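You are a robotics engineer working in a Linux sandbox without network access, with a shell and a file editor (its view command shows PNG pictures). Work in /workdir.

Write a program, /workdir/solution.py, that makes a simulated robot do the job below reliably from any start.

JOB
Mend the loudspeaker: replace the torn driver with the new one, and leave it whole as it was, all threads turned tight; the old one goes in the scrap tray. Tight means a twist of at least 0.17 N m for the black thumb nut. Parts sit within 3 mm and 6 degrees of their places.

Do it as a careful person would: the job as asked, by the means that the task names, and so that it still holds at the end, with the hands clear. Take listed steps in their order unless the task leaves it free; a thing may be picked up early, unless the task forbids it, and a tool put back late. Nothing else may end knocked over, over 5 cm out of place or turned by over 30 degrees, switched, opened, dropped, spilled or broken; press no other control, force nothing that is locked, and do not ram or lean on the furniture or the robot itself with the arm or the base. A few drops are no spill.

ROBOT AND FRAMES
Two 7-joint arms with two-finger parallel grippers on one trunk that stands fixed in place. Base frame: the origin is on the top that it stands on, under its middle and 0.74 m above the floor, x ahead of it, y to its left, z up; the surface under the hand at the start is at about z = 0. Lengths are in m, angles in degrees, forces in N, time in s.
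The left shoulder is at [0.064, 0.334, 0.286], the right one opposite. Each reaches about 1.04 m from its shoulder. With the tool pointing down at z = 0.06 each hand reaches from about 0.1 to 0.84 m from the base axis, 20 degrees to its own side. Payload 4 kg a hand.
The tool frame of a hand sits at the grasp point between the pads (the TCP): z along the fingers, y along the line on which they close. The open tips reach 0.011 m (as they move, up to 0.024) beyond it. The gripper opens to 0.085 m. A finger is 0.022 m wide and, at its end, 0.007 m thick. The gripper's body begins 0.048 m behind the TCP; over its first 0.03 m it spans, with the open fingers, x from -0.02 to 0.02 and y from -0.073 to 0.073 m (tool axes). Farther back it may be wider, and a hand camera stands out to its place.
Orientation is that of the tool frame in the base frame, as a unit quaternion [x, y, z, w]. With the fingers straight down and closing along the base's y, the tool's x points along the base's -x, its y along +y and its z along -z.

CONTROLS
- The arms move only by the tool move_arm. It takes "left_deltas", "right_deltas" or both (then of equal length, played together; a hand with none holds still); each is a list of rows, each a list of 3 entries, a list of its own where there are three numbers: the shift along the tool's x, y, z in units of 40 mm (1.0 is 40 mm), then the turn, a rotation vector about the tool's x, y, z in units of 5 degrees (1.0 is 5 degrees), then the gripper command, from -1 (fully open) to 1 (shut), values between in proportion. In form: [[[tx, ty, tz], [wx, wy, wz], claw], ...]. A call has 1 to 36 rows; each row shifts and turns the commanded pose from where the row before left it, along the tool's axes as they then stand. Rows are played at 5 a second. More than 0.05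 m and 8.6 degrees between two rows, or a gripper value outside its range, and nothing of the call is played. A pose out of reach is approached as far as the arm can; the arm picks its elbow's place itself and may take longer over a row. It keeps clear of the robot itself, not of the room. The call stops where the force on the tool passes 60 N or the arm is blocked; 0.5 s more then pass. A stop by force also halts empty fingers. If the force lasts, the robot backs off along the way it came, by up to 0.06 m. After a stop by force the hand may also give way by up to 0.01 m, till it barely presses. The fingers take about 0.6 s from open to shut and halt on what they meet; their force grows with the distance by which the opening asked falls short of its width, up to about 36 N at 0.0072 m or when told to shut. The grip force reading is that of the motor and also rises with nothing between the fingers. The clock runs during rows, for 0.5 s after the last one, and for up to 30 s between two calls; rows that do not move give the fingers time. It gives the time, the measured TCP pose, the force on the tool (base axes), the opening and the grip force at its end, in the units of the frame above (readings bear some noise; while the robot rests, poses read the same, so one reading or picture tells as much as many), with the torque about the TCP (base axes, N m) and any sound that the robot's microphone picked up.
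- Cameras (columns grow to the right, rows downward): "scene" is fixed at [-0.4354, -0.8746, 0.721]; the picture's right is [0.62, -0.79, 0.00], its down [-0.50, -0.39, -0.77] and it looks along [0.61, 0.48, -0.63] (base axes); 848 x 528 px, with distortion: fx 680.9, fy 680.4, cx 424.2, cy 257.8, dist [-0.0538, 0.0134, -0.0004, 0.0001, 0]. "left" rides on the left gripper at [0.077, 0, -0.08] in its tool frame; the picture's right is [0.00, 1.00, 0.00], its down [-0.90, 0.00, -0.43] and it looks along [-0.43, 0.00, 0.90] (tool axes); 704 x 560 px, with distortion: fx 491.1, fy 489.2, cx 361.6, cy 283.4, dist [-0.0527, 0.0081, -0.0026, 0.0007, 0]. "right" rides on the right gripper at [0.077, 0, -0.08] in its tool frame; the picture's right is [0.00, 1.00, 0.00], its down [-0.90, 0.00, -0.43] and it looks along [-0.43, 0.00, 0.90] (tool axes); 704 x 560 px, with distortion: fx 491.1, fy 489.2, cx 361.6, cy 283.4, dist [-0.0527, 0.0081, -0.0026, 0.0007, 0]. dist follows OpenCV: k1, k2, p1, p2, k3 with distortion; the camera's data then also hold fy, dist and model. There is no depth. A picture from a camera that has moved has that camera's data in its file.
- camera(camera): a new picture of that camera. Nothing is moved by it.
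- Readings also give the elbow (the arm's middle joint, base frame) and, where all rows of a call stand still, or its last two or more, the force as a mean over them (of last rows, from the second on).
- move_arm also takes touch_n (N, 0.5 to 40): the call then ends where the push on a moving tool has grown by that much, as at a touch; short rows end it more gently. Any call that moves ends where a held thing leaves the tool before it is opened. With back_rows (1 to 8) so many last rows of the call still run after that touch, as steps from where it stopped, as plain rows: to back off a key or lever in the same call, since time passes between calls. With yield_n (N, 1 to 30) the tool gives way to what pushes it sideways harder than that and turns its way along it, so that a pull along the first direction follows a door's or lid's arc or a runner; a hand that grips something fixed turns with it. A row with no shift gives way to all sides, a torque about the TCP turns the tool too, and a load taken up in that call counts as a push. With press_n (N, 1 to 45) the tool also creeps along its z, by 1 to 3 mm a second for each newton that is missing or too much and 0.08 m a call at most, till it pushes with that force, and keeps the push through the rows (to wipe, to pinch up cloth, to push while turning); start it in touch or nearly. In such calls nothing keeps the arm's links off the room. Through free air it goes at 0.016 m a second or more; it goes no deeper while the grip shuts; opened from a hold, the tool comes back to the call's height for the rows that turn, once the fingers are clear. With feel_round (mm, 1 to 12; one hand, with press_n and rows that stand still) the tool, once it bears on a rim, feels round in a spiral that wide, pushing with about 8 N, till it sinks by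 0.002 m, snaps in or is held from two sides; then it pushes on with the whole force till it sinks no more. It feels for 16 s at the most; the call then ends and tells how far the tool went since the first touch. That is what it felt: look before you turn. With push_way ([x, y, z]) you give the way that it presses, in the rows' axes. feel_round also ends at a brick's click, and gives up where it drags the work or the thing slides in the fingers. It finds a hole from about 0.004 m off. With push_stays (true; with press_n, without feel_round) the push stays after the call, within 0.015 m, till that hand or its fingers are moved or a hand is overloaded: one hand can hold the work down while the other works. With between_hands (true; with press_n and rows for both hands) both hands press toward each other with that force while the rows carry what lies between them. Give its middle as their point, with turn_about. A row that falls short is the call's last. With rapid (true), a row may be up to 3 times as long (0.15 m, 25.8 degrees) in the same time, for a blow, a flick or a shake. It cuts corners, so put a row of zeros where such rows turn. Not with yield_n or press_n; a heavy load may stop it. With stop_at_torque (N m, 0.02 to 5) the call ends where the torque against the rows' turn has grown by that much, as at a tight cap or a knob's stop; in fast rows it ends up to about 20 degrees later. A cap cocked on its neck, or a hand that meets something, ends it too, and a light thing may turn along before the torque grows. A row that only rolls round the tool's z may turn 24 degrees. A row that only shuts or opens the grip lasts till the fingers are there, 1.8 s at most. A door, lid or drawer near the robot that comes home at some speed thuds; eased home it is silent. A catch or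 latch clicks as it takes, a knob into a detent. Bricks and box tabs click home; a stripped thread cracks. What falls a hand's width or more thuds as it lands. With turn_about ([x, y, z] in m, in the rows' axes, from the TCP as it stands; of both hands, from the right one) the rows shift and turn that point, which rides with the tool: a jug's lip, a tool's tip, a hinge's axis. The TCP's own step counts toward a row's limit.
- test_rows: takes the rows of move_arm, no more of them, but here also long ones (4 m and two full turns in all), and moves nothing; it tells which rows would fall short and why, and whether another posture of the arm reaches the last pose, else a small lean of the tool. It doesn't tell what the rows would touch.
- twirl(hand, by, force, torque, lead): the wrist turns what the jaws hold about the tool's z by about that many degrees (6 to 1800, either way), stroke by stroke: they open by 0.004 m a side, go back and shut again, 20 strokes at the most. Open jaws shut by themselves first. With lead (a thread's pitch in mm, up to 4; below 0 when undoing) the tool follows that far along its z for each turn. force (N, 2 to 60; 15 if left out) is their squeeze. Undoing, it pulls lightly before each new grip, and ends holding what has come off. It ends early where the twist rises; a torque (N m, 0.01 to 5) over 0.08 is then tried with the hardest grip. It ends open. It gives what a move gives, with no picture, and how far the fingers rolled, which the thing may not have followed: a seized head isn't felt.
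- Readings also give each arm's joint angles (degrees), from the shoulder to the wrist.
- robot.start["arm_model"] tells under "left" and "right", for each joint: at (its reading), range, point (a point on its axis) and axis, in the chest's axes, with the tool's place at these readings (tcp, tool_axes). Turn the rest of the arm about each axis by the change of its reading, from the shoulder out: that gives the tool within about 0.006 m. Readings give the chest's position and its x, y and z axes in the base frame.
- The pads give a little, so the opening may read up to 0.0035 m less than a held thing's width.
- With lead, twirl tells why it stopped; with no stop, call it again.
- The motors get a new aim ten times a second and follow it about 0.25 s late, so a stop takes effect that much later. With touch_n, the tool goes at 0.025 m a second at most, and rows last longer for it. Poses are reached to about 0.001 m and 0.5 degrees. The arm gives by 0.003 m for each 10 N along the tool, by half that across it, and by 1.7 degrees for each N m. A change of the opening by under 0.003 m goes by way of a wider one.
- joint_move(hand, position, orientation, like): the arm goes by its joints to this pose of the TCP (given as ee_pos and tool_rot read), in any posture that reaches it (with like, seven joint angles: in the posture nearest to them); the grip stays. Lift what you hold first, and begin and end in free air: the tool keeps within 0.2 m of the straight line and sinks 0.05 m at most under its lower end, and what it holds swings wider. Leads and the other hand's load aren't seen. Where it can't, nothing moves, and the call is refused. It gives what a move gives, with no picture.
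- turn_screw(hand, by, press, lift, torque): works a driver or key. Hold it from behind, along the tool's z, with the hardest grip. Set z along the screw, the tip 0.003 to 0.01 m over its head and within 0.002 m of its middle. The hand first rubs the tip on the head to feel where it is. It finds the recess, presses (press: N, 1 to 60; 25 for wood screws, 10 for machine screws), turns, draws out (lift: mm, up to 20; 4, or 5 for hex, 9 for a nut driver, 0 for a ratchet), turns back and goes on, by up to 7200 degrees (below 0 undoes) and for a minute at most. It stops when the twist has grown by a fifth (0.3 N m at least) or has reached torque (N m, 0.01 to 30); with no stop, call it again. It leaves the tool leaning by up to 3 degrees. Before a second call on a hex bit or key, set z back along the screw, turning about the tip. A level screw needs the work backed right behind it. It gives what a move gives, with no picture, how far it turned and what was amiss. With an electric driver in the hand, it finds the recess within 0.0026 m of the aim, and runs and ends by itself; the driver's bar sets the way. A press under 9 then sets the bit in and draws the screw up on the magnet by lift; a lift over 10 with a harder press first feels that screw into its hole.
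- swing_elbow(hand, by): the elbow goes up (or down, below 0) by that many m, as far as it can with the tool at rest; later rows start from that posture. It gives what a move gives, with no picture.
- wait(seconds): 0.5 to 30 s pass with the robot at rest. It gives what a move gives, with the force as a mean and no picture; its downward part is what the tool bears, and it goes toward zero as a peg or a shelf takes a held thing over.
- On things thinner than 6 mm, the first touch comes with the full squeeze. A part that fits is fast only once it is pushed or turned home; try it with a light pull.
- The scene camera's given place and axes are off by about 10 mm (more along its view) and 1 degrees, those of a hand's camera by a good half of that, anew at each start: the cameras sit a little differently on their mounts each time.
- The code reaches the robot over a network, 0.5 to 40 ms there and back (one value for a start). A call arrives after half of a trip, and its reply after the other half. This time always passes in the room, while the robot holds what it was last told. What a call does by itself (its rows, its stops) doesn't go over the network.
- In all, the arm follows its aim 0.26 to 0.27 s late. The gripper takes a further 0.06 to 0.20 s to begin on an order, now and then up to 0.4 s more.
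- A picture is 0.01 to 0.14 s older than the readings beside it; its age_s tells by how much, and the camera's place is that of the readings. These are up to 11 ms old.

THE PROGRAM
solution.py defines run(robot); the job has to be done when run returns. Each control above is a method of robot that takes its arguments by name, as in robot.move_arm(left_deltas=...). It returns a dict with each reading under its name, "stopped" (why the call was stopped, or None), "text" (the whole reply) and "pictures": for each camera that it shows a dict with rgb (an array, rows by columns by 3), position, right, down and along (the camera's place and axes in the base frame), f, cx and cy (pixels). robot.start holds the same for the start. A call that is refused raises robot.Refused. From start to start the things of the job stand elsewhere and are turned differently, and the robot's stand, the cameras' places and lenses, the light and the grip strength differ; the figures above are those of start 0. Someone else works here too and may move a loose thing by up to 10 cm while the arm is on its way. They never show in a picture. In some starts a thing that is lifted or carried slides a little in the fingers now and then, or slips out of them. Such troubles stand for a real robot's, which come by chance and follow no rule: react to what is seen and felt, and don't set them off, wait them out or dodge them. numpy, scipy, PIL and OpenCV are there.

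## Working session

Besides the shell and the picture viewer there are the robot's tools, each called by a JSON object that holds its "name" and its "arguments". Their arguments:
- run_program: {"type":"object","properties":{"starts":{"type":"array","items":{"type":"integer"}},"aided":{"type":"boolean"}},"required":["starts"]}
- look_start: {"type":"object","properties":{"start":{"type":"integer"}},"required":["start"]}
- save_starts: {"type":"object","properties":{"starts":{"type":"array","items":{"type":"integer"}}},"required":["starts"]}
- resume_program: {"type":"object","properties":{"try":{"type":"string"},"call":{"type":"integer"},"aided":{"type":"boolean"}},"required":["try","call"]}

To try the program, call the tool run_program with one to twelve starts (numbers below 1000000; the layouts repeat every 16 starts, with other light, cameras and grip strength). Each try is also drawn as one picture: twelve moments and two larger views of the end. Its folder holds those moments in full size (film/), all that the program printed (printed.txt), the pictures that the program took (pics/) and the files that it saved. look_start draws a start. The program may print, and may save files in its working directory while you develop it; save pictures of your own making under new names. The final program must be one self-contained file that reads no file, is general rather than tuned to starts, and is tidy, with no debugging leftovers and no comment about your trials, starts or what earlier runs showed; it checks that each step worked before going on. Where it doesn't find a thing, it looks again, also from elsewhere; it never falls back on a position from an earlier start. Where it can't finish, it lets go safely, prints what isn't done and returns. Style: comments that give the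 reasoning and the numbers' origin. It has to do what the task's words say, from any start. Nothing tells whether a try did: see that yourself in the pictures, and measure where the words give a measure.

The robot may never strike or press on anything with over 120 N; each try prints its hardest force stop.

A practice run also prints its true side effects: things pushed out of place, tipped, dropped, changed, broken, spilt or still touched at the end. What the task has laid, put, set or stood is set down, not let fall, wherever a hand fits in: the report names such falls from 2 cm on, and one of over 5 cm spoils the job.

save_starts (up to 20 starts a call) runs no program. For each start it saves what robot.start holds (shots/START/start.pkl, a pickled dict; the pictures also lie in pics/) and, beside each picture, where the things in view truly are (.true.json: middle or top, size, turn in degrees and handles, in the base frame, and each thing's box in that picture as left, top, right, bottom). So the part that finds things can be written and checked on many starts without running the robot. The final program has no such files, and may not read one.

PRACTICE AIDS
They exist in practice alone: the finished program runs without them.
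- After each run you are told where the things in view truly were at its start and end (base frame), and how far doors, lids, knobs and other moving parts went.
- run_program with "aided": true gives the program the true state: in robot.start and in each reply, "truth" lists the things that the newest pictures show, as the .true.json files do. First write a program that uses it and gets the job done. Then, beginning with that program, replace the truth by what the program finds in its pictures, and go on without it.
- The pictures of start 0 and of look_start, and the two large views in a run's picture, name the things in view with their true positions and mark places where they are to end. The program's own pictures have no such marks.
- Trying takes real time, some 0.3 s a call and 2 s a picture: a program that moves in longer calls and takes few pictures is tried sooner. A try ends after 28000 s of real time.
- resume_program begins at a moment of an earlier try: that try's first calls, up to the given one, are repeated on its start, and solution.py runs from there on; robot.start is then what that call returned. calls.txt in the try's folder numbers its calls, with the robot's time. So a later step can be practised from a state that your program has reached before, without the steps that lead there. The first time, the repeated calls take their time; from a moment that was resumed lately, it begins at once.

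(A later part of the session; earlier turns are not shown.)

View /workdir/pics/a.png

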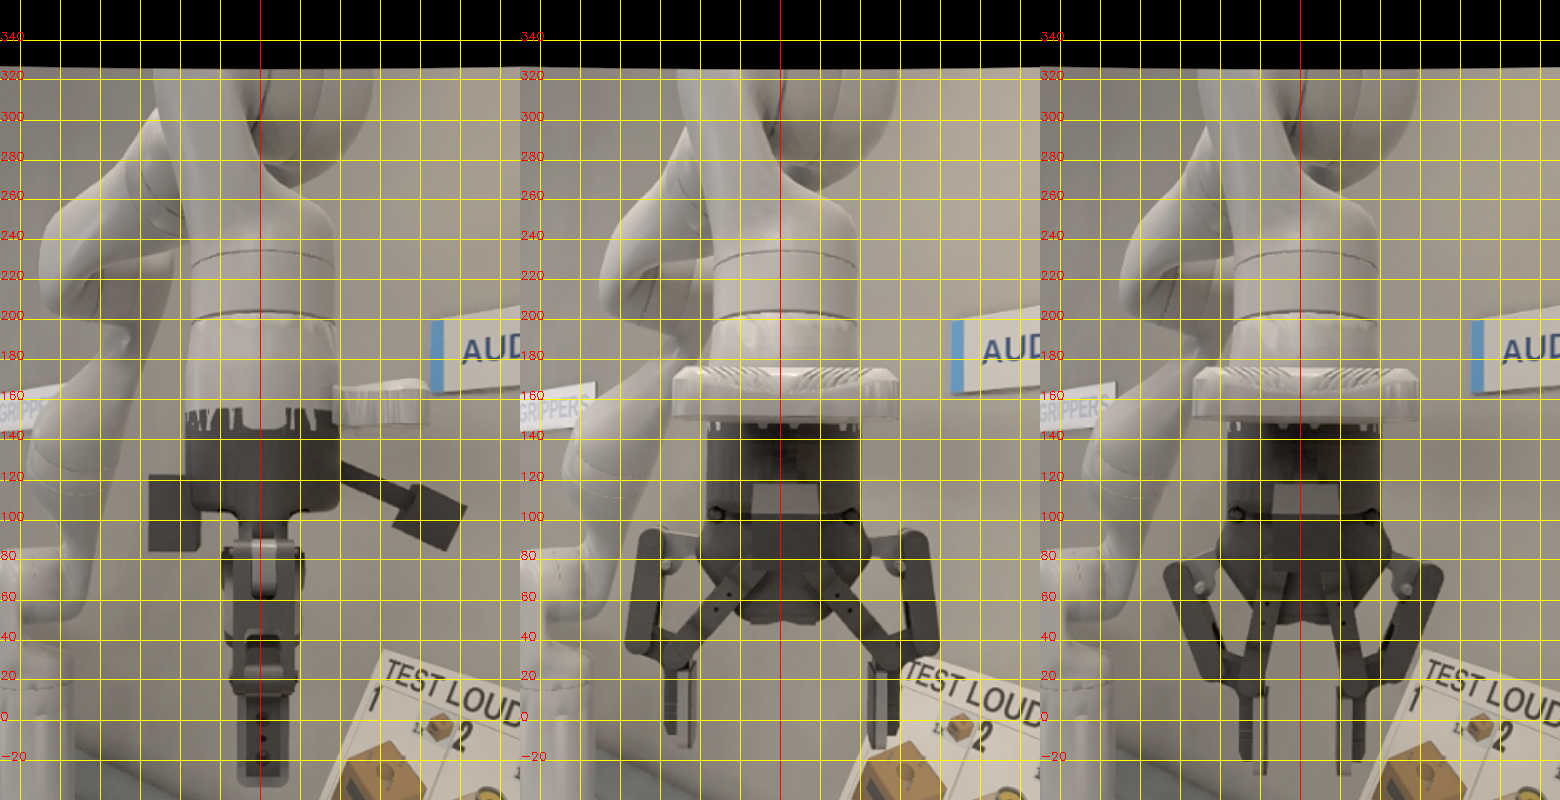

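```bash
cd /workdir; cat > dev/base.py <<'EOF'
import numpy as np, cv2, time
from scipy.spatial.transform import Rotation as Rot
np.set_printoptions(precision=4, suppress=True, linewidth=200)
LOG=open('log.txt','w')
def log(*a): print(*a,file=LOG,flush=True)
def wrap(a): return (a+180)%360-180
def down(yaw,tilt=0):
    a=np.radians(yaw); x=np.array([np.cos(a),np.sin(a),0]); z=np.array([0,0,-1.]); return np.c_[x,np.cross(z,x),z]@Rot.from_euler('y',tilt,degrees=True).as_matrix()
def cl(w): return float(np.clip(1-2*w/0.085,-1,1))
def tip(w): return 0.0235-0.0569+np.sqrt(0.0571**2-(w/2-0.0049)**2)
class Arm:
    def __init__(s, robot, side):
        s.r=robot; s.side=side; s.take(robot.start); s.sg=1 if side=='right' else -1; s.claw=1.0 if robot.start[side+'_finger_force']>5 else cl(s.w)
        s.sh=np.array([0.06,-0.33*s.sg,0.2858]); s.P=s.p.copy(); s.A=s.R.copy()
    def posture(s,p,R):
        W=np.array(p)-0.3095*R[:,2]-s.sh; az=np.arctan2(W[1],W[0]); r=np.hypot(W[0],W[1]); d=np.linalg.norm(W)
        q4=np.arccos(np.clip((d*d-0.4208**2-0.3143**2)/(2*0.4208*0.3143),-1,1))
        q2=np.arctan2(r,W[2])-np.arctan2(0.3143*np.sin(q4),0.4208+0.3143*np.cos(q4))
        M=Rot.from_euler('ZY',[az,q2+q4]).inv()*Rot.from_matrix(R@np.diag([-1,-1,1]))
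        a,b,c=M.as_euler('ZYZ',degrees=True)
        return np.array([np.degrees(az)*s.sg,np.degrees(q2),0,np.degrees(q4),-s.sg*a,b,-s.sg*c])
    def take(s,rep):
        s.last=rep
        s.p=np.array(rep[s.side+'_ee_pos']); s.R=Rot.from_quat(rep[s.side+'_tool_rot']).as_matrix()
        s.f=np.array(rep[s.side+'_ft_force']); s.t=np.array(rep[s.side+'_wrist_torque']); s.w=rep[s.side+'_gripper_width']
        s.q=np.array(rep[s.side+'_joint angles'])
        return rep
    def yaw(s): return np.degrees(np.arctan2(s.R[1,0],s.R[0,0]))
    def show(s,tag=''):
        ex=' | '.join(l for l in s.last['text'].split('\n') if not l.startswith(('left_','right_','chest','time_s')) and 'joints allow' not in l)
        log(tag,'t%.0f'%s.last['time_s'],np.round(s.p*1000,1),'yaw %.1f'%s.yaw(),'f',s.f,'tz',s.t[2],'w',s.w,s.last[s.side+'_finger_force'],'q3',round(s.q[2]),ex[:90])
    def play(s,rows,**k):
        for i in range(0,len(rows),36):
            P0=s.P.copy()
            for sh,tu,_ in rows[i:i+36]:
                s.P=s.P+s.A@np.array(sh)*0.04; s.A=s.A@Rot.from_rotvec(np.array(tu)*5,degrees=True).as_matrix()
            rep=s.take(s.r.move_arm(**{s.side+'_deltas':rows[i:i+36]},**k))
            if rep['stopped'] or 'press_n' in k:
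                d=s.P-P0
                if np.linalg.norm(d)>1e-4 and 'feel_round' not in k: d/=np.linalg.norm(d); s.P=P0+d*((s.p-P0)@d)
                else: s.P=s.p.copy()
                if 'stop_at_torque' in k: s.A=down(s.yaw())
                break
        return rep
    def go(s,p,R=None,step=0.04,ang=8,**k):
        R=s.A if R is None else R
        p=np.array(p,float); rv=Rot.from_matrix(s.A.T@R).as_rotvec()
        n=int(max(1,np.ceil(np.linalg.norm(p-s.P)/step),np.ceil(np.degrees(np.linalg.norm(rv))/ang)))
        rows=[];Rc=s.A
        for i in range(n):
            rows.append([list(Rc.T@(p-s.P)/n/0.04),list(np.degrees(rv)/n/5),s.claw])
            Rc=Rc@Rot.from_rotvec(rv/n).as_matrix()
        return s.play(rows,**k)
    def z(s,z,**k): return s.go([s.P[0],s.P[1],z],**k)
    def roll(s,deg,dz=0,step=8.5,**k):
        n=int(np.ceil(abs(deg)/step)); return s.play([[[0,0,-dz/n/0.04],[0,0,deg/n/5],s.claw]]*n,**k)
    def jump(s,p,R):
        q=s.posture(p,R); s.P=np.array(p,float); s.A=R
        return s.take(s.r.joint_move(hand=s.side,position=[float(v) for v in p],orientation=list(Rot.from_matrix(R).as_quat()),like=list(q)))
    def grip(s,width):
        s.claw=cl(width); return s.still()
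    def still(s,n=1,**k): return s.play([[[0,0,0],[0,0,0],s.claw]]*n,**k)
    def cam(s,tag=None):
        r=s.r.camera(camera=s.side)
        if tag:
            import pickle; pickle.dump(dict(pic=r['pictures'][s.side],p=s.p,R=s.R,w=s.w,truth=r.get('truth')),open(f"cam_{s.last['time_s']:06.1f}_{tag}.pkl",'wb'))
        return r
CAM=np.array([0.077,0,-0.08]); ALONG=np.array([-0.43,0,0.903])
def look_pose(target,dist,R):
    return np.array(target)-R@(CAM+ALONG*dist)
def truth(rep,name):
    return [t for t in rep.get('truth',[]) if name in t['name'] and 'centre' in t]
def tr(rep,*names):
    log('   truth',[(t['name'][-6:],t['centre'],t['yaw'],t['tilt']) for t in rep.get('truth',[]) if 'centre' in t and any(n in t['name'] for n in names)])
EOF
cat > dev/e5.py <<'EOF'
def run(robot):
    a=Arm(robot,'left'); b=Arm(robot,'right')
    C=np.array([0.251,-0.260]); N=[C+0.044*np.array([np.cos(t),np.sin(t)]) for t in np.radians([90,-30,210])]
    S=[(0.15,-0.12),(0.2,-0.12),(0.25,-0.12)]; SG=(0.19,-0.02); SR=(0.19,0.08)
    b.jump([0.26,-0.66,0.3],down(-60))
    a.jump([0.3,-0.15,0.33],down(-80))
    for yaw,d in ((-150,0.25),(-150,0.16),(-80,0.16),(-10,0.2),(60,0.16)):
        R=down(yaw); a.go(look_pose([*C,0.109],d,R),R); a.still(); a.cam('cal')
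    for n,sp in zip(N,S):
        a.grip(0.036); a.go([*n,0.17],down(-70)); a.z(0.16); a.roll(100,step=11); a.z(0.134,step=0.01); a.cam('nut_open')
        turned=0
        for i in range(14):
            a.grip(0); a.roll(-200,step=11); turned+=200
            if i==0: a.show('first')
            if turned>1900:
                z=a.P[2]; a.z(z+0.003,step=0.001); a.still(3); a.show('pull %d'%turned)
                if a.f[2]>-2.5: break
                a.z(z)
            a.grip(0.034); a.z(a.P[2]+0.00056); a.roll(200,step=11)
        a.z(0.175,step=0.005); tr(a.cam('nut_held'),'nut')
        a.go([*sp,0.175],down(-30)); a.z(0.06); a.cam('nut_held'); a.z(0.035,step=0.0015,touch_n=3); a.show('set'); a.grip(0.04); a.z(0.08,step=0.01); tr(a.cam('nut_table'),'nut'); a.z(0.18)
    R=down(-90)
    a.grip(0.07); a.go([*C,0.17],R); a.cam('grille_on'); a.z(0.092+tip(0.056),step=0.005,touch_n=4); a.show('grille'); a.grip(0); a.show('shut'); a.cam('grille_held')
    a.z(0.165,step=0.005,touch_n=8); a.show('lift'); tr(a.cam('grille_held'),'grille')
    a.go([*SG,0.165]); a.z(0.045); a.cam('grille_held'); a.z(0.015,step=0.0015,touch_n=3); a.show('set'); a.grip(0.07); a.z(0.08,step=0.01); tr(a.cam('grille_table'),'grille'); a.z(0.18)
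    a.go([*C,0.16],R); r=a.cam('ring_on'); log([t for t in r['truth'] if 'ring' in t['name'] or 'torn' in t['name'] or 'gasket' in t['name']])
    R2=down(-90,-35); a.go(look_pose([*C,0.1],0.17,R2),R2); a.cam('ring_side')
    a.go([*C,0.16],R); log([t['name'] for t in r['truth']])
EOF
cat dev/base.py dev/e5.py > solution.py
```

```text
(no output)
```

{"name": "run_program", "arguments": {"starts": [14,30,46], "aided": true}}

```text
start 14: the program ran to its end; ended at 472 s after 241 calls; force stops 4, the hardest at 77 N; side effects: none; picture: runs/007_start14/film.png
truly, at the start (base frame, m): loudspeaker cabinet middle [0.251, -0.267, 0.051], turned 0.0 degrees; new driver middle [0.308, -0.566, 0.019], turned 108.0 degrees; round grille middle [0.251, -0.251, 0.097], turned 0.0 degrees; black thumb nut middle [0.251, -0.216, 0.104], turned 0.0 degrees; black thumb nut middle [0.289, -0.282, 0.104], turned 0.0 degrees; black thumb nut middle [0.213, -0.282, 0.104], turned 0.0 degrees; scrap tray top [0.39, -0.419, 0.004], turned -57.0 degrees; loudspeaker leaflet middle [0.499, -0.113, 0.133], turned -60.0 degrees; scrap tray middle [0.39, -0.419, 0.013], turned -57.0 degrees
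truly, at the end (base frame, m): loudspeaker cabinet middle [0.212, -0.14, 0.051], turned 93.0 degrees; new driver middle [0.308, -0.566, 0.019], turned 108.0 degrees; round grille middle [0.196, -0.141, 0.097], turned 93.0 degrees; black thumb nut middle [-0.136, -0.051, 0.011], turned 132.0 degrees; black thumb nut middle [0.225, -0.101, 0.109], turned 154.0 degrees; black thumb nut middle [0.229, -0.177, 0.104], turned 96.0 degrees; scrap tray top [0.39, -0.419, 0.004], turned -57.0 degrees; scrap tray middle [0.39, -0.419, 0.013], turned -57.0 degrees; loudspeaker leaflet middle [0.499, -0.113, 0.133], turned -60.0 degrees

start 30: the program ran to its end; ended at 487 s after 249 calls; force stops 2, the hardest at 72 N; side effects: none; picture: runs/007_start30/film.png
truly, at the start (base frame, m): loudspeaker cabinet middle [0.251, -0.267, 0.051], turned 0.0 degrees; new driver middle [0.308, -0.566, 0.019], turned 108.0 degrees; round grille middle [0.251, -0.251, 0.097], turned 0.0 degrees; black thumb nut middle [0.251, -0.216, 0.104], turned 0.0 degrees; black thumb nut middle [0.289, -0.282, 0.104], turned 0.0 degrees; black thumb nut middle [0.213, -0.282, 0.104], turned 0.0 degrees; scrap tray top [0.39, -0.419, 0.004], turned -57.0 degrees; loudspeaker leaflet middle [0.499, -0.113, 0.133], turned -60.0 degrees; scrap tray middle [0.39, -0.419, 0.013], turned -57.0 degrees
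truly, at the end (base frame, m): loudspeaker cabinet middle [0.201, -0.127, 0.068], turned -77.0 degrees; new driver middle [0.308, -0.566, 0.019], turned 108.0 degrees; round grille middle [0.228, -0.12, 0.108], turned -77.0 degrees; black thumb nut middle [0.132, -0.112, 0.016], turned -31.0 degrees; black thumb nut middle [0.193, -0.09, 0.128], turned 152.0 degrees; scrap tray top [0.39, -0.419, 0.004], turned -57.0 degrees; scrap tray middle [0.39, -0.419, 0.013], turned -57.0 degrees; loudspeaker leaflet middle [0.499, -0.113, 0.133], turned -60.0 degrees

start 46: the program ran to its end; ended at 478 s after 241 calls; force stops 1, the hardest at 62 N; side effects: none; picture: runs/007_start46/film.png
truly, at the start (base frame, m): loudspeaker cabinet middle [0.251, -0.267, 0.051], turned 0.0 degrees; new driver middle [0.308, -0.566, 0.019], turned 108.0 degrees; round grille middle [0.251, -0.251, 0.097], turned 0.0 degrees; black thumb nut middle [0.251, -0.216, 0.104], turned 0.0 degrees; black thumb nut middle [0.289, -0.282, 0.104], turned 0.0 degrees; black thumb nut middle [0.213, -0.282, 0.104], turned 0.0 degrees; scrap tray top [0.39, -0.419, 0.004], turned -57.0 degrees; loudspeaker leaflet middle [0.499, -0.113, 0.133], turned -60.0 degrees; scrap tray middle [0.39, -0.419, 0.013], turned -57.0 degrees
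truly, at the end (base frame, m): loudspeaker cabinet middle [0.329, -0.266, 0.051], turned 55.0 degrees; new driver middle [0.308, -0.566, 0.019], turned 108.0 degrees; round grille middle [0.315, -0.257, 0.097], turned 55.0 degrees; black thumb nut middle [0.15, -0.118, 0.015], turned -21.0 degrees; black thumb nut middle [0.319, -0.306, 0.104], turned 56.0 degrees; scrap tray top [0.39, -0.419, 0.004], turned -57.0 degrees; scrap tray middle [0.39, -0.419, 0.013], turned -57.0 degrees; loudspeaker leaflet middle [0.499, -0.113, 0.133], turned -60.0 degrees
```

```bash
cd /workdir; cat runs/007_start14/log.txt | cut -c1-600; grep -c . runs/007*/log.txt; grep -h "^set\|^shut\|^lift" runs/007_start30/log.txt runs/007_start46/log.txt | cut -c1-130
```

```text
first t44 [ 250.2 -216.4  134.1] yaw 30.0 f [-3.   0.8 -0.1] tz -0.01 w 0.0244 38.0 q3 26 
pull 2000 t152 [ 251.1 -216.3  140. ] yaw 30.1 f [-0.9  1.  -5.6] tz -0.03 w 0.0243 37.5 q3 24 
pull 2200 t167 [ 251.6 -216.1  142.2] yaw 30.3 f [0.9 3.3 0.1] tz 0.0 w 0.0247 37.3 q3 24 
   truth [('mb nut', [0.25, -0.216, 0.145], 39.0, 0), ('mb nut', [0.29, -0.282, 0.104], 0.0, 0), ('mb nut', [0.214, -0.282, 0.104], 0.0, 0)]
set t175 [ 149.8 -120.3   45.3] yaw -29.8 f [-1.1 -0.6  0.1] tz 0.0 w 0.0247 37.8 q3 9 stopped in row 13 (left hand): the force on the tool changed by as much as was asked; the 
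   truth [('mb nut', [0.15, -0.12, 0.015], -21.0, 0), ('mb nut', [0.29, -0.282, 0.104], 0.0, 0), ('mb nut', [0.214, -0.282, 0.104], 0.0, 0)]
first t191 [ 290.8 -281.1  134.2] yaw 30.6 f [1.3 5.2 0.3] tz 0.01 w 0.0244 37.7 q3 23 
pull 2000 t302 [ 290.3 -281.4  140.1] yaw 30.6 f [ 2.7  0.2 -1.4] tz 0.03 w 0.0247 37.9 q3 19 
   truth [('mb nut', [0.15, -0.12, 0.015], -21.0, 0), ('mb nut', [0.293, -0.282, 0.143], -162.0, 22), ('mb nut', [0.229, -0.304, 0.109], 19.0, 23)]
set t308 [ 204.2 -116.5  154.1] yaw -28.6 f [ 0.9 -1.4 -8.5] tz 0.13 w 0.0242 37.6 q3 6 stops so far: 1, the hardest at 60 N | stopped in row 2 (left hand): the force on the tool
   truth [('mb nut', [0.15, -0.12, 0.015], -21.0, 0), ('mb nut', [0.215, -0.125, 0.138], 128.0, 48), ('mb nut', [0.185, -0.195, 0.134], 66.0, 48)]
first t326 [ 211.6 -286.8  149.7] yaw 51.3 f [0.6 0.  0.3] tz 0.05 w 0.0003 30.3 q3 22 stops so far: 2, the hardest at 77 N
pull 2000 t434 [ 211.9 -285.8  158.5] yaw 51.0 f [0.1 0.5 0.4] tz 0.02 w 0.0002 31.0 q3 23 stops so far: 2, the hardest at 77 N
   truth [('mb nut', [-0.136, -0.051, 0.011], 132.0, 80), ('mb nut', [0.225, -0.101, 0.109], 154.0, 0), ('mb nut', [0.229, -0.177, 0.104], 96.0, 0)]
set t441 [ 187.5 -123.1  132.4] yaw -8.8 f [-0.5  0.   2.9] tz 0.01 w 0.0002 30.8 q3 7 stops so far: 3, the hardest at 77 N | stopped in row 2 (left hand): the force on the tool
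   truth [('mb nut', [-0.136, -0.051, 0.011], 132.0, 80), ('mb nut', [0.225, -0.101, 0.109], 154.0, 0), ('mb nut', [0.229, -0.177, 0.104], 96.0, 0)]
grille t452 [ 238.8 -256.3  125.3] yaw -67.6 f [ 0.2  0.  -0.2] tz 0.02 w 0.0705 0.1 q3 -8 stops so far: 4, the hardest at 77 N
shut t453 [ 238.9 -256.6  125.6] yaw -67.6 f [ 0.3 -0.3 -0.7] tz 0.02 w 0.0 28.5 q3 -8 stops so far: 4, the hardest at 77 N
lift t456 [ 239.4 -249.8  179.6] yaw -67.6 f [ 0.  -0.1  0.1] tz 0.02 w 0.0 28.5 q3 -8 stops so far: 4, the hardest at 77 N
   truth [('grille', [0.196, -0.141, 0.097], 93.0, 0)]
set t462 [ 90.7 -70.2  25.4] yaw -67.6 f [-0.2  0.1 -0.3] tz 0.03 w 0.0 28.7 q3 -5 stops so far: 4, the hardest at 77 N | stopped in row 8 (left hand): the force on the tool
   truth [('grille', [0.196, -0.141, 0.097], 93.0, 0)]
[]
['loudspeaker cabinet', 'new driver', 'round grille', 'black thumb nut', 'black thumb nut', 'black thumb nut', 'scrap tray', 'scrap tray', 'loudspeaker leaflet']
runs/007_start14/log.txt:24
runs/007_start30/log.txt:25
runs/007_start46/log.txt:24
set t174 [ 150.  -120.3   46.2] yaw -30.0 f [-0.2 -0.3  0.6] tz -0.03 w 0.0244 33.7 q3 8 stopped in row 11 (left hand): the force 
set t323 [ 200.3 -120.3   46. ] yaw -29.8 f [0.  0.5 0.4] tz 0.01 w 0.0242 33.9 q3 4 stopped in row 12 (left hand): the force on t
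set t454 [ 194.4 -122.   158.1] yaw -10.2 f [ 0.1  0.6 -9.1] tz -0.07 w 0.0241 33.6 q3 6 stops so far: 1, the hardest at 60 N | st
shut t467 [ 248.  -252.1  113.2] yaw -70.3 f [ 0.1  1.1 -0.3] tz 0.01 w 0.0003 26.6 q3 -9 stops so far: 2, the hardest at 72 N
lift t470 [ 246.7 -250.3  166.8] yaw -70.3 f [ 0.   0.9 -0.3] tz -0.02 w 0.0003 26.3 q3 -9 stops so far: 2, the hardest at 72 N
set t477 [108.5 -46.3  24.1] yaw -70.3 f [0.7 0.5 0.2] tz -0.01 w 0.0003 26.2 q3 -8 stops so far: 2, the hardest at 72 N | stopped
set t177 [ 150.3 -120.6   45.4] yaw -29.7 f [-0.5 -0.8  0.8] tz 0.05 w 0.0246 43.9 q3 8 stopped in row 13 (left hand): the force o
set t314 [ 197.  -128.8  103.1] yaw -30.1 f [ 1.8 -1.4 -3.8] tz 0.06 w 0.0247 43.9 q3 3 stops so far: 1, the hardest at 62 N | sto
set t447 [ 167.2 -132.9   54.3] yaw -2.0 f [-0.3 -0.8  1.1] tz 0.02 w 0.0 35.1 q3 7 stops so far: 1, the hardest at 62 N | stopped
shut t458 [ 233.  -252.4  119.8] yaw -62.2 f [ 0.   0.7 -0.7] tz 0.02 w 0.0 31.9 q3 -6 stops so far: 1, the hardest at 62 N
lift t461 [ 232.3 -248.7  173.2] yaw -62.2 f [0.  0.9 0.3] tz -0.01 w 0.0 32.1 q3 -6 stops so far: 1, the hardest at 62 N
set t468 [ 67.8 -72.7  24.7] yaw -62.2 f [-0.4 -0.1  2. ] tz 0.0 w 0.0 32.0 q3 -3 stops so far: 1, the hardest at 62 N | stopped i
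```

```bash
cd /workdir; cat > dev/e5.py <<'EOF'
def near(rep,name,xy):
    t=truth(rep,name); return min(t,key=lambda k:np.linalg.norm(np.array(k['centre'][:2])-xy))
def run(robot):
    a=Arm(robot,'left'); b=Arm(robot,'right')
    C=np.array([0.251,-0.260]); N=[C+0.044*np.array([np.cos(t),np.sin(t)]) for t in np.radians([90,-30,210])]
    S=[(0.15,-0.12),(0.2,-0.12),(0.25,-0.12)]; SG=(0.19,-0.02); SR=(0.19,0.08)
    b.jump([0.26,-0.66,0.3],down(-60))
    a.jump([0.3,-0.15,0.33],down(-80))
    for yaw,d in ((-150,0.25),(-150,0.16),(-80,0.16),(-10,0.2),(60,0.16)):
        R=down(yaw); a.go(look_pose([*C,0.109],d,R),R); a.still(); a.cam('cal')
    for n,sp in zip(N,S):
        a.grip(0.036); a.go([*n,0.17],down(-70)); n=np.array(near(a.cam('nut_above'),'nut',n)['centre'][:2]); a.go([*n,0.16])
        log(robot.test_rows(left_deltas=[[[0,0,0],[0,0,2],a.claw]]*20)['text'][:300])
        a.roll(130,step=11); a.z(0.134,step=0.01); a.cam('nut_open')
        turned=0; Z=[0,0,0]
        for i in range(14):
            a.claw=1; a.play([[Z,Z,1]]+[[Z,[0,0,-11/5],1]]*24); turned+=264
            if turned>2300:
                z=a.P[2]; a.z(z+0.02,step=0.0015,touch_n=3); a.show('pull %d'%turned)
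                if not a.last['stopped']: break
                a.z(z)
            a.claw=cl(0.032); a.play([[Z,Z,a.claw],[[0,0,-0.000733/0.04],Z,a.claw]]+[[Z,[0,0,11/5],a.claw]]*24)
        a.still(3); a.show('free'); a.z(0.175,step=0.005); tr(a.cam('nut_held'),'nut')
        a.go([*sp,0.175],down(-30)); a.z(0.06); a.cam('nut_held'); a.z(0.035,step=0.0015,touch_n=3); a.show('set'); a.grip(0.04); a.z(0.08,step=0.01); a.cam('nut_table'); a.z(0.18)
    R=down(-90)
    a.grip(0.07); a.go([*C,0.17],R); r=a.cam('grille_on'); tr(r,'grille','cabinet'); g=truth(r,'grille')[0]; t=np.radians(g['yaw']); C=np.array(g['centre'][:2])+0.0092*np.array([np.sin(t),-np.cos(t)]); R=down(-90+g['yaw']); a.go([*C,0.15],R)
    a.z(0.092+tip(0.056),step=0.005,touch_n=4); a.show('grille'); a.grip(0); a.show('shut'); a.cam('grille_held')
    a.z(0.165,step=0.002,touch_n=4); a.show('lift'); tr(a.cam('grille_held'),'grille')
    a.go([*SG,0.165]); a.z(0.045); a.cam('grille_held'); a.z(0.015,step=0.0015,touch_n=3); a.show('set'); a.grip(0.07); a.z(0.08,step=0.01); tr(a.cam('grille_table'),'grille'); a.z(0.18)
    a.go([*C,0.16],R); r=a.cam('ring_on'); T=[t for t in r['truth'] if not any(k in t['name'] for k in('nut','new','tray','leaflet','cabinet','grille'))]; log(T)
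    R2=down(-90,-35); a.go(look_pose([*C,0.1],0.17,R2),R2); a.cam('ring_side')
    a.go([*C,0.16],R)
    ring=max(T,key=lambda t:t['foot_top_z'][1]); z0,z1=ring['foot_top_z']
    a.grip(0.062); a.z(z0+0.0015+tip(0.05),step=0.005,touch_n=4); a.cam('ring_open'); a.grip(0); a.show('shut'); a.cam('ring_held')
    a.z(0.165,step=0.005); a.show('lift'); tr(a.cam('ring_held'),ring['name'])
    a.go([*SR,0.165]); a.z(0.04); a.cam('ring_held'); a.z(0.015,step=0.0015,touch_n=3); a.show('set'); a.grip(0.065); a.z(0.08,step=0.01); tr(a.cam('ring_table'),ring['name']); a.z(0.18)
    a.go([*C,0.16],R); r=a.cam('torn_on'); log([t for t in r['truth'] if 'torn' in t['name']])
    a.go(look_pose([*C,0.1],0.17,R2),R2); a.cam('torn_side')
    a.go([*C,0.16],R); a.go([0.33,-0.1,0.33]); 
    R=down(20,10); b.go([0.33,-0.4,0.25],down(0)); b.go([*C,0.17],R); b.grip(0.062); b.show('b'); b.cam('torn_on')
    b.go(np.array([*C,0.0885])-R[:,2]*tip(0.05),step=0.005,touch_n=4); b.show('b'); b.grip(0); b.show('shut'); b.cam('torn_held')
    b.z(0.175,step=0.002,touch_n=4); b.show('lift'); tr(b.cam('torn_held'),'torn')
    b.go([0.39,-0.419,0.175],down(-15,10)); b.z(0.07); b.cam('torn_held'); b.z(0.03,step=0.0015,touch_n=3); b.show('set'); b.grip(0.065); b.z(0.1,step=0.01); tr(b.cam('torn_tray'),'torn'); b.z(0.18)
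    b.go([*C,0.17],R); b.cam('empty')
    b.go([0.308,-0.566,0.17],down(-43,10)); b.z(0.1); b.cam('new_table')
EOF
cat dev/base.py dev/e5.py > solution.py; python3 -c "
exec(open('dev/base.py').read()); print(down(20,10))"
```

```text
[[ 0.9254  0.342   0.1632]
 [ 0.3368 -0.9397  0.0594]
 [ 0.1736  0.     -0.9848]]
```

```bash
cd /workdir; sed -i 's/down(20,10)/down(30,-10)/; s/down(-15,10)/down(-15,-10)/; s/down(-43,10)/down(-43,-10)/' dev/e5.py; cat dev/base.py dev/e5.py > solution.py
```

```text
(no output)
```

{"name": "run_program", "arguments": {"starts": [14,30,46,62], "aided": true}}

```text
start 14: the program crashed; ended at 439 s after 150 calls; force stops 0; side effects: none; picture: runs/008_start14/film.png
truly, at the start (base frame, m): loudspeaker cabinet middle [0.251, -0.267, 0.051], turned 0.0 degrees; new driver middle [0.308, -0.566, 0.019], turned 108.0 degrees; round grille middle [0.251, -0.251, 0.097], turned 0.0 degrees; black thumb nut middle [0.251, -0.216, 0.104], turned 0.0 degrees; black thumb nut middle [0.289, -0.282, 0.104], turned 0.0 degrees; black thumb nut middle [0.213, -0.282, 0.104], turned 0.0 degrees; scrap tray top [0.39, -0.419, 0.004], turned -57.0 degrees; loudspeaker leaflet middle [0.499, -0.113, 0.133], turned -60.0 degrees; scrap tray middle [0.39, -0.419, 0.013], turned -57.0 degrees
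truly, at the end (base frame, m): loudspeaker cabinet middle [0.25, -0.273, 0.051], turned 2.0 degrees; new driver middle [0.308, -0.566, 0.019], turned 108.0 degrees; round grille middle [0.25, -0.257, 0.097], turned 2.0 degrees; black thumb nut middle [0.15, -0.121, 0.015], turned 125.0 degrees; black thumb nut middle [0.2, -0.12, 0.015], turned 123.0 degrees; black thumb nut middle [0.123, -0.145, 0.015], turned 123.0 degrees; scrap tray top [0.39, -0.419, 0.004], turned -57.0 degrees; scrap tray middle [0.39, -0.419, 0.013], turned -57.0 degrees; loudspeaker leaflet middle [0.499, -0.113, 0.133], turned -60.0 degrees
Traceback (most recent call last):
  File "solution.py", line 107, in run
    ring=max(T,key=lambda t:t['foot_top_z'][1]); z0,z1=ring['foot_top_z']
ValueError: max() iterable argument is empty

start 30: the program crashed; ended at 440 s after 150 calls; force stops 0; side effects: none; picture: runs/008_start30/film.png
truly, at the start (base frame, m): loudspeaker cabinet middle [0.251, -0.267, 0.051], turned 0.0 degrees; new driver middle [0.308, -0.566, 0.019], turned 108.0 degrees; round grille middle [0.251, -0.251, 0.097], turned 0.0 degrees; black thumb nut middle [0.251, -0.216, 0.104], turned 0.0 degrees; black thumb nut middle [0.289, -0.282, 0.104], turned 0.0 degrees; black thumb nut middle [0.213, -0.282, 0.104], turned 0.0 degrees; scrap tray top [0.39, -0.419, 0.004], turned -57.0 degrees; loudspeaker leaflet middle [0.499, -0.113, 0.133], turned -60.0 degrees; scrap tray middle [0.39, -0.419, 0.013], turned -57.0 degrees
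truly, at the end (base frame, m): loudspeaker cabinet middle [0.252, -0.273, 0.051], turned 1.0 degrees; new driver middle [0.308, -0.566, 0.019], turned 108.0 degrees; round grille middle [0.252, -0.257, 0.097], turned 1.0 degrees; black thumb nut middle [0.15, -0.121, 0.015], turned 124.0 degrees; black thumb nut middle [0.2, -0.12, 0.015], turned 124.0 degrees; black thumb nut middle [0.122, -0.144, 0.015], turned 125.0 degrees; scrap tray top [0.39, -0.419, 0.004], turned -57.0 degrees; scrap tray middle [0.39, -0.419, 0.013], turned -57.0 degrees; loudspeaker leaflet middle [0.499, -0.113, 0.133], turned -60.0 degrees
Traceback (most recent call last):
  File "solution.py", line 107, in run
    ring=max(T,key=lambda t:t['foot_top_z'][1]); z0,z1=ring['foot_top_z']
ValueError: max() iterable argument is empty

start 46: the program crashed; ended at 440 s after 150 calls; force stops 0; side effects: none; picture: runs/008_start46/film.png
truly, at the start (base frame, m): loudspeaker cabinet middle [0.251, -0.267, 0.051], turned 0.0 degrees; new driver middle [0.308, -0.566, 0.019], turned 108.0 degrees; round grille middle [0.251, -0.251, 0.097], turned 0.0 degrees; black thumb nut middle [0.251, -0.216, 0.104], turned 0.0 degrees; black thumb nut middle [0.289, -0.282, 0.104], turned 0.0 degrees; black thumb nut middle [0.213, -0.282, 0.104], turned 0.0 degrees; scrap tray top [0.39, -0.419, 0.004], turned -57.0 degrees; loudspeaker leaflet middle [0.499, -0.113, 0.133], turned -60.0 degrees; scrap tray middle [0.39, -0.419, 0.013], turned -57.0 degrees
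truly, at the end (base frame, m): loudspeaker cabinet middle [0.252, -0.272, 0.051], turned 1.0 degrees; new driver middle [0.308, -0.566, 0.019], turned 108.0 degrees; round grille middle [0.252, -0.256, 0.097], turned 1.0 degrees; black thumb nut middle [0.151, -0.121, 0.015], turned 124.0 degrees; black thumb nut middle [0.2, -0.121, 0.015], turned 123.0 degrees; black thumb nut middle [0.122, -0.146, 0.015], turned 122.0 degrees; scrap tray top [0.39, -0.419, 0.004], turned -57.0 degrees; scrap tray middle [0.39, -0.419, 0.013], turned -57.0 degrees; loudspeaker leaflet middle [0.499, -0.113, 0.133], turned -60.0 degrees
Traceback (most recent call last):
  File "solution.py", line 107, in run
    ring=max(T,key=lambda t:t['foot_top_z'][1]); z0,z1=ring['foot_top_z']
ValueError: max() iterable argument is empty

start 62: the program crashed; ended at 445 s after 154 calls; force stops 1, the hardest at 60 N; side effects: none; picture: runs/008_start62/film.png
truly, at the start (base frame, m): loudspeaker cabinet middle [0.251, -0.267, 0.051], turned 0.0 degrees; new driver middle [0.308, -0.566, 0.019], turned 108.0 degrees; round grille middle [0.251, -0.251, 0.097], turned 0.0 degrees; black thumb nut middle [0.251, -0.216, 0.104], turned 0.0 degrees; black thumb nut middle [0.289, -0.282, 0.104], turned 0.0 degrees; black thumb nut middle [0.213, -0.282, 0.104], turned 0.0 degrees; scrap tray top [0.39, -0.419, 0.004], turned -57.0 degrees; loudspeaker leaflet middle [0.499, -0.113, 0.133], turned -60.0 degrees; scrap tray middle [0.39, -0.419, 0.013], turned -57.0 degrees
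truly, at the end (base frame, m): loudspeaker cabinet middle [0.253, -0.275, 0.051], turned 2.0 degrees; new driver middle [0.308, -0.566, 0.019], turned 108.0 degrees; round grille middle [0.253, -0.259, 0.097], turned 2.0 degrees; black thumb nut middle [0.15, -0.12, 0.015], turned 124.0 degrees; black thumb nut middle [0.198, -0.12, 0.015], turned 123.0 degrees; black thumb nut middle [0.122, -0.143, 0.015], turned 24.0 degrees; scrap tray top [0.39, -0.419, 0.004], turned -57.0 degrees; scrap tray middle [0.39, -0.419, 0.013], turned -57.0 degrees; loudspeaker leaflet middle [0.499, -0.113, 0.133], turned -60.0 degrees
Traceback (most recent call last):
  File "solution.py", line 107, in run
    ring=max(T,key=lambda t:t['foot_top_z'][1]); z0,z1=ring['foot_top_z']
ValueError: max() iterable argument is empty
```

```bash
cd /workdir; cat runs/008_start14/log.txt | cut -c1-330 | sed 's/stopped in row.*/STOP/'; grep -h "^shut\|^pull" runs/008_start{30,46,62}/log.txt | cut -c1-105
```

```text
every row is in reach
pull 2376 t145 [ 251.5 -216.5  159.4] yaw 64.0 f [1.1 0.6 0.1] tz 0.01 w 0.0247 38.1 q3 34 
free t146 [ 251.5 -216.4  159. ] yaw 64.0 f [ 0.6  0.  -0.6] tz -0.03 w 0.0247 38.2 q3 34 
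   truth [('mb nut', [0.251, -0.216, 0.144], -141.0, 0), ('mb nut', [0.289, -0.282, 0.104], 0.0, 0), ('mb nut', [0.213, -0.282, 0.104], 0.0, 0)]
set t154 [ 149.6 -120.3   44.8] yaw -29.8 f [-0.2  0.4  0.2] tz -0.04 w 0.0247 38.0 q3 10 STOP
every row is in reach
pull 2376 t272 [ 289.2 -282.9  158.9] yaw 64.1 f [-1.4 -0.4  0.1] tz 0.02 w 0.0251 38.1 q3 31 
free t273 [ 289.1 -282.8  158.6] yaw 64.1 f [ 0.3  0.4 -0.5] tz 0.0 w 0.0251 37.6 q3 31 
   truth [('mb nut', [0.15, -0.121, 0.015], 125.0, 0), ('mb nut', [0.29, -0.283, 0.144], -143.0, 0), ('mb nut', [0.214, -0.282, 0.104], 0.0, 0)]
set t281 [ 200.3 -120.3   44.7] yaw -29.8 f [ 0.6 -0.1  0.7] tz 0.0 w 0.0251 37.5 q3 9 STOP
left hand would fall short: row 9, 10, 11, 12, 13, 14, 15, 16, 17, 18, 19, 20 (row 9: the arm would meet the other arm; short by 0.0 m and 7.0 degrees; another posture of the arm reaches the last pose)
pull 2376 t398 [ 214.2 -282.8  159.4] yaw 110.8 f [0.7 0.5 0. ] tz -0.04 w 0.0245 38.0 q3 42 
free t399 [ 214.2 -282.6  159. ] yaw 110.8 f [ 0.6 -0.8 -0.7] tz 0.03 w 0.0245 37.5 q3 42 
   truth [('mb nut', [0.15, -0.121, 0.015], 125.0, 0), ('mb nut', [0.2, -0.12, 0.015], 123.0, 0), ('mb nut', [0.214, -0.281, 0.145], -142.0, 0)]
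set t407 [ 121.7 -145.3   44.3] yaw 16.7 f [ 0.1 -0.3  1. ] tz -0.01 w 0.0245 37.5 q3 18 STOP
   truth [('abinet', [0.252, -0.267, 0.051], 0.0, 0), ('grille', [0.252, -0.252, 0.097], 0.0, 0)]
grille t417 [ 227.  -240.1  117.1] yaw -43.2 f [2.4 1.4 0.6] tz 0.02 w 0.071 1.5 q3 7 STOP
shut t419 [ 221.2 -239.4  117.7] yaw -43.5 f [-3.6  3.9  2.4] tz 0.02 w 0.0 28.2 q3 6 
lift t421 [ 223.3 -240.3  131.2] yaw -43.4 f [-1.   1.4 -0.6] tz 0.01 w 0.0 28.2 q3 6 STOP
   truth [('grille', [0.251, -0.258, 0.103], 3.0, 8)]
set t428 [   5.3 -118.6   24. ] yaw -43.4 f [-0.4  0.1  0.8] tz -0.02 w 0.0 29.7 q3 4 STOP
   truth [('grille', [0.25, -0.257, 0.097], 2.0, 0)]
[]
pull 2376 t145 [ 252.5 -216.3  158.6] yaw 64.1 f [-0.9  0.4 -0.2] tz 0.03 w 0.0249 34.2 q3 33 
pull 2376 t272 [ 290.  -282.4  158.7] yaw 64.1 f [0.1 0.7 0.8] tz 0.0 w 0.0249 33.6 q3 27 
pull 2376 t396 [ 215.4 -282.4  158.7] yaw 110.7 f [ 0.3 -0.3 -0.8] tz 0.01 w 0.0244 33.8 q3 36 
shut t417 [ 222.4 -240.4  117.9] yaw -43.7 f [-4.3  4.1  2.2] tz 0.04 w 0.0 26.8 q3 0 
pull 2376 t145 [ 251.3 -216.8  158.9] yaw 64.0 f [-0.5 -0.2  0.5] tz 0.02 w 0.0248 43.7 q3 34 
pull 2376 t272 [ 289.8 -282.   159.1] yaw 64.1 f [-0.3  0.4  0. ] tz 0.0 w 0.0248 44.0 q3 28 
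pull 2376 t397 [ 214.3 -283.9  158.6] yaw 110.4 f [ 0.1  0.3 -0.1] tz -0.02 w 0.024 44.4 q3 38 
shut t418 [ 222.8 -239.8  117.5] yaw -42.6 f [-3.1  4.2  1. ] tz 0.03 w 0.0001 34.5 q3 2 
pull 2376 t144 [ 251.4 -216.3  158.5] yaw 63.8 f [ 0.9 -0.1 -0.2] tz 0.0 w 0.0247 43.9 q3 33 
pull 2376 t271 [ 290.1 -282.1  158.7] yaw 64.0 f [ 0.1 -0.6 -0.4] tz -0.02 w 0.0248 43.8 q3 28 
pull 2376 t395 [ 213.9 -284.   139.8] yaw 109.7 f [ 0.2 -1.3 -0.3] tz -0.02 w 0.0243 43.9 q3 35 stopped i
pull 2640 t411 [ 214.4 -284.7  160.5] yaw 109.5 f [-0.1 -0.5  0.1] tz 0.01 w 0.0246 43.7 q3 35 
shut t432 [ 223.4 -241.8  117.2] yaw -43.3 f [-2.5  3.3  1.3] tz 0.01 w 0.0002 33.9 q3 -2 
```

```bash
cd /workdir; grep -n " 40[6-9]\.\| 41[0-4]\." runs/008_start14/calls.txt; python3 - <<'EOF'
import re
s=open('dev/base.py').read()
s=s.replace("""                break
        return rep
    def go""","""                break
            if np.linalg.norm(s.P-s.p)>0.006 or Rot.from_matrix(s.A.T@s.R).magnitude()>0.03:
                log('RESYNC',s.P-s.p,rep['text'][-200:]); s.P=s.p.copy(); s.A=s.R.copy()
        return rep
    def go""")
open('dev/base.py','w').write(s)
s=open('dev/e5.py').read()
i=s.index("    b.jump([0.26");j=s.index("    R=down(-90)\n")
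s=s[:i]+s[j:]
s=s.replace("    ring=max(T","    a.cam('x')\n    ring=max(T")
open('dev/e6.py','w').write(s)
EOF
cat dev/base.py dev/e6.py > solution.py
```

```text
124:124 407.2 s move_arm
125:125 408.2 s move_arm
126:126 409.5 s move_arm
127:127 409.6 s camera
128:128 410.7 s move_arm
129:129 411.9 s move_arm
130:130 414.1 s move_arm
131:131 414.2 s camera
132:132 414.9 s move_arm
```

{"name": "resume_program", "arguments": {"try": "runs/008_start14", "call": 128, "aided": true}}

```text
start 14: the program ran to its end; ended at 505 s after 66 calls; force stops 0; side effects: none; picture: runs/009_start14/film.png
truly, at the start (base frame, m): loudspeaker cabinet middle [0.251, -0.267, 0.051], turned 0.0 degrees; new driver middle [0.308, -0.566, 0.019], turned 108.0 degrees; round grille middle [0.251, -0.251, 0.097], turned 0.0 degrees; black thumb nut middle [0.251, -0.216, 0.104], turned 0.0 degrees; black thumb nut middle [0.289, -0.282, 0.104], turned 0.0 degrees; black thumb nut middle [0.213, -0.282, 0.104], turned 0.0 degrees; scrap tray top [0.39, -0.419, 0.004], turned -57.0 degrees; loudspeaker leaflet middle [0.499, -0.113, 0.133], turned -60.0 degrees; scrap tray middle [0.39, -0.419, 0.013], turned -57.0 degrees
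truly, at the end (base frame, m): loudspeaker cabinet middle [0.252, -0.268, 0.051], turned 0.0 degrees; new driver middle [0.308, -0.566, 0.019], turned 108.0 degrees; red spacer ring middle [0.191, 0.081, 0.04], turned 0.0 degrees; round grille middle [0.191, -0.009, 0.012], turned 0.0 degrees; black thumb nut middle [0.15, -0.121, 0.015], turned 123.0 degrees; black thumb nut middle [0.2, -0.12, 0.015], turned 124.0 degrees; black thumb nut middle [0.123, -0.144, 0.015], turned 125.0 degrees; torn driver middle [0.191, 0.081, 0.019], turned 0.0 degrees; scrap tray middle [0.388, -0.428, 0.013], turned -53.0 degrees; loudspeaker leaflet middle [0.499, -0.113, 0.133], turned -60.0 degrees
```

```bash
cd /workdir; cat runs/009_start14/log.txt | cut -c1-420 | sed 's/stopped in row.*/STOP/'; ls runs/009_start14/
```

```text
   truth [('abinet', [0.252, -0.268, 0.051], 0.0, 0), ('grille', [0.252, -0.252, 0.097], 0.0, 0)]
grille t418 [ 252.2 -261.7  109.6] yaw -90.3 f [-0.8  0.5 -0.3] tz 0.01 w 0.0706 0.0 q3 -10 
shut t420 [ 252.1 -261.8  110. ] yaw -90.3 f [-0.1 -0.6 -0.9] tz -0.01 w 0.0579 37.5 q3 -10 
lift t426 [ 252.2 -261.9  162.3] yaw -90.3 f [-0.7 -0.4 -1. ] tz 0.03 w 0.0579 37.9 q3 -11 
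   truth [('grille', [0.252, -0.252, 0.149], 0.0, 0)]
set t433 [190.8 -19.5  24.7] yaw -90.3 f [ 0.3 -0.3 -0.3] tz -0.01 w 0.0579 38.0 q3 -8 STOP
   truth [('grille', [0.191, -0.009, 0.012], 0.0, 0)]
[{'name': 'red spacer ring', 'centre': [0.252, -0.261, 0.099], 'size': [0.05, 0.05, 0.013], 'yaw': 0.0, 'tilt': 0, 'foot_top_z': [0.092, 0.105]}, {'name': 'torn driver', 'centre': [0.252, -0.261, 0.078], 'size': [0.05, 0.05, 0.037], 'yaw': 0.0, 'tilt': 0, 'foot_top_z': [0.059, 0.096]}]
RESYNC [-0.0003 -0.0227  0.0025] t_elbow: [0.1, -0.4025, 0.6959]
left joints allow a turn about the tool's z of: [150.0, -190.0]
chest position: [0.0001, 0.0001, 0.2858]
chest axes: [[1.0, 0.0, 0.0], [0.0, 1.0, 0.0], [0.0, 0.0, 1.0]]
shut t448 [ 251.6 -261.3  113.1] yaw -90.0 f [-0.4  0.5  0.5] tz 0.0 w 0.0504 36.5 q3 -6 
lift t451 [ 251.6 -261.3  165.3] yaw -90.0 f [ 1.1  0.1 -0.6] tz 0.0 w 0.0504 37.5 q3 -7 
   truth [('r ring', [0.252, -0.261, 0.151], 0.0, 0)]
RESYNC [-0.0012  0.0008 -0.0075] 0.1011, -0.4035, 0.6984]
left joints allow a turn about the tool's z of: [220.0, -270.0]
chest position: [0.0001, 0.0001, 0.2858]
chest axes: [[1.0, 0.0, 0.0001], [0.0, 1.0, 0.0], [-0.0001, 0.0, 1.0]]
set t456 [190.7  80.   47.7] yaw -90.0 f [-0.5 -0.4  1.6] tz -0.05 w 0.0504 37.5 q3 -5 STOP
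   truth [('r ring', [0.191, 0.081, 0.04], 0.0, 0)]
[]
RESYNC [ 0.0019 -0.0241  0.0035] lbow: [0.1002, -0.4044, 0.6977]
left joints allow a turn about the tool's z of: [160.0, -190.0]
chest position: [0.0001, 0.0001, 0.2858]
chest axes: [[1.0, 0.0, 0.0], [0.0, 1.0, 0.0], [0.0, 0.0, 1.0]]
b t473 [ 252.5 -260.2  170.4] yaw 30.1 f [-0.7  0.6  1. ] tz -0.01 w 0.0618 0.0 q3 -37 
b t477 [ 255.1 -259.4  109. ] yaw 30.1 f [ 0.4 -0.8 -0.4] tz -0.01 w 0.0618 0.1 q3 -47 
shut t478 [ 255.1 -259.5  108.6] yaw 30.1 f [ 0.  -0.8 -0.3] tz 0.01 w 0.0 30.5 q3 -47 
lift t486 [ 256.2 -259.1  173.7] yaw 30.1 f [-0.2  0.  -0.2] tz 0.05 w 0.0 30.2 q3 -76 
   truth [('driver', [0.191, 0.081, 0.019], 0.0, 0)]
set t496 [ 392.4 -419.4   29.3] yaw -15.0 f [-0.5 -0.7  0.9] tz -0.02 w 0.0 30.9 q3 -42 STOP
   truth [('driver', [0.191, 0.081, 0.019], 0.0, 0)]
calls.txt
cam_0415.4_grille_on.pkl
cam_0419.9_grille_held.pkl
cam_0426.1_grille_held.pkl
cam_0429.3_grille_held.pkl
cam_0436.4_grille_table.pkl
cam_0439.5_ring_on.pkl
cam_0441.2_ring_side.pkl
cam_0442.9_x.pkl
cam_0446.5_ring_open.pkl
cam_0448.0_ring_held.pkl
cam_0450.8_ring_held.pkl
cam_0454.5_ring_held.pkl
cam_0457.9_ring_table.pkl
cam_0461.4_torn_on.pkl
cam_0463.0_torn_side.pkl
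cam_0473.1_torn_on.pkl
cam_0478.1_torn_held.pkl
cam_0486.1_torn_held.pkl
cam_0489.3_torn_held.pkl
cam_0498.9_torn_tray.pkl
cam_0501.8_empty.pkl
cam_0505.4_new_table.pkl
film
film.png
log.txt
pics
printed.txt
solution.py
```

```bash
cd /workdir; cat > dev/pk.py <<'EOF'
import sys,pickle,cv2,numpy as np
out,cols,sc=sys.argv[1],int(sys.argv[2]),float(sys.argv[3])
ims=[]
for f in sys.argv[4:]:
    i=pickle.load(open(f,'rb'))['pic']['rgb'][:,:,::-1]
    i=cv2.resize(i,None,fx=sc,fy=sc,interpolation=cv2.INTER_AREA); i=(255*(i/255.)**0.8).astype('u1')
    cv2.putText(i,f.split('/')[-1][4:-4],(4,14),0,0.45,(0,255,255),1); ims.append(i)
while len(ims)%cols: ims.append(ims[0]*0)
cv2.imwrite(out,np.vstack([np.hstack(ims[k:k+cols]) for k in range(0,len(ims),cols)]))
EOF
cd runs/009_start14; python3 ../../dev/pk.py /workdir/pics/a.png 3 0.85 cam_0419* cam_0429* cam_0439* cam_0441* cam_0454* cam_0461*
```

```text
(no output)
```

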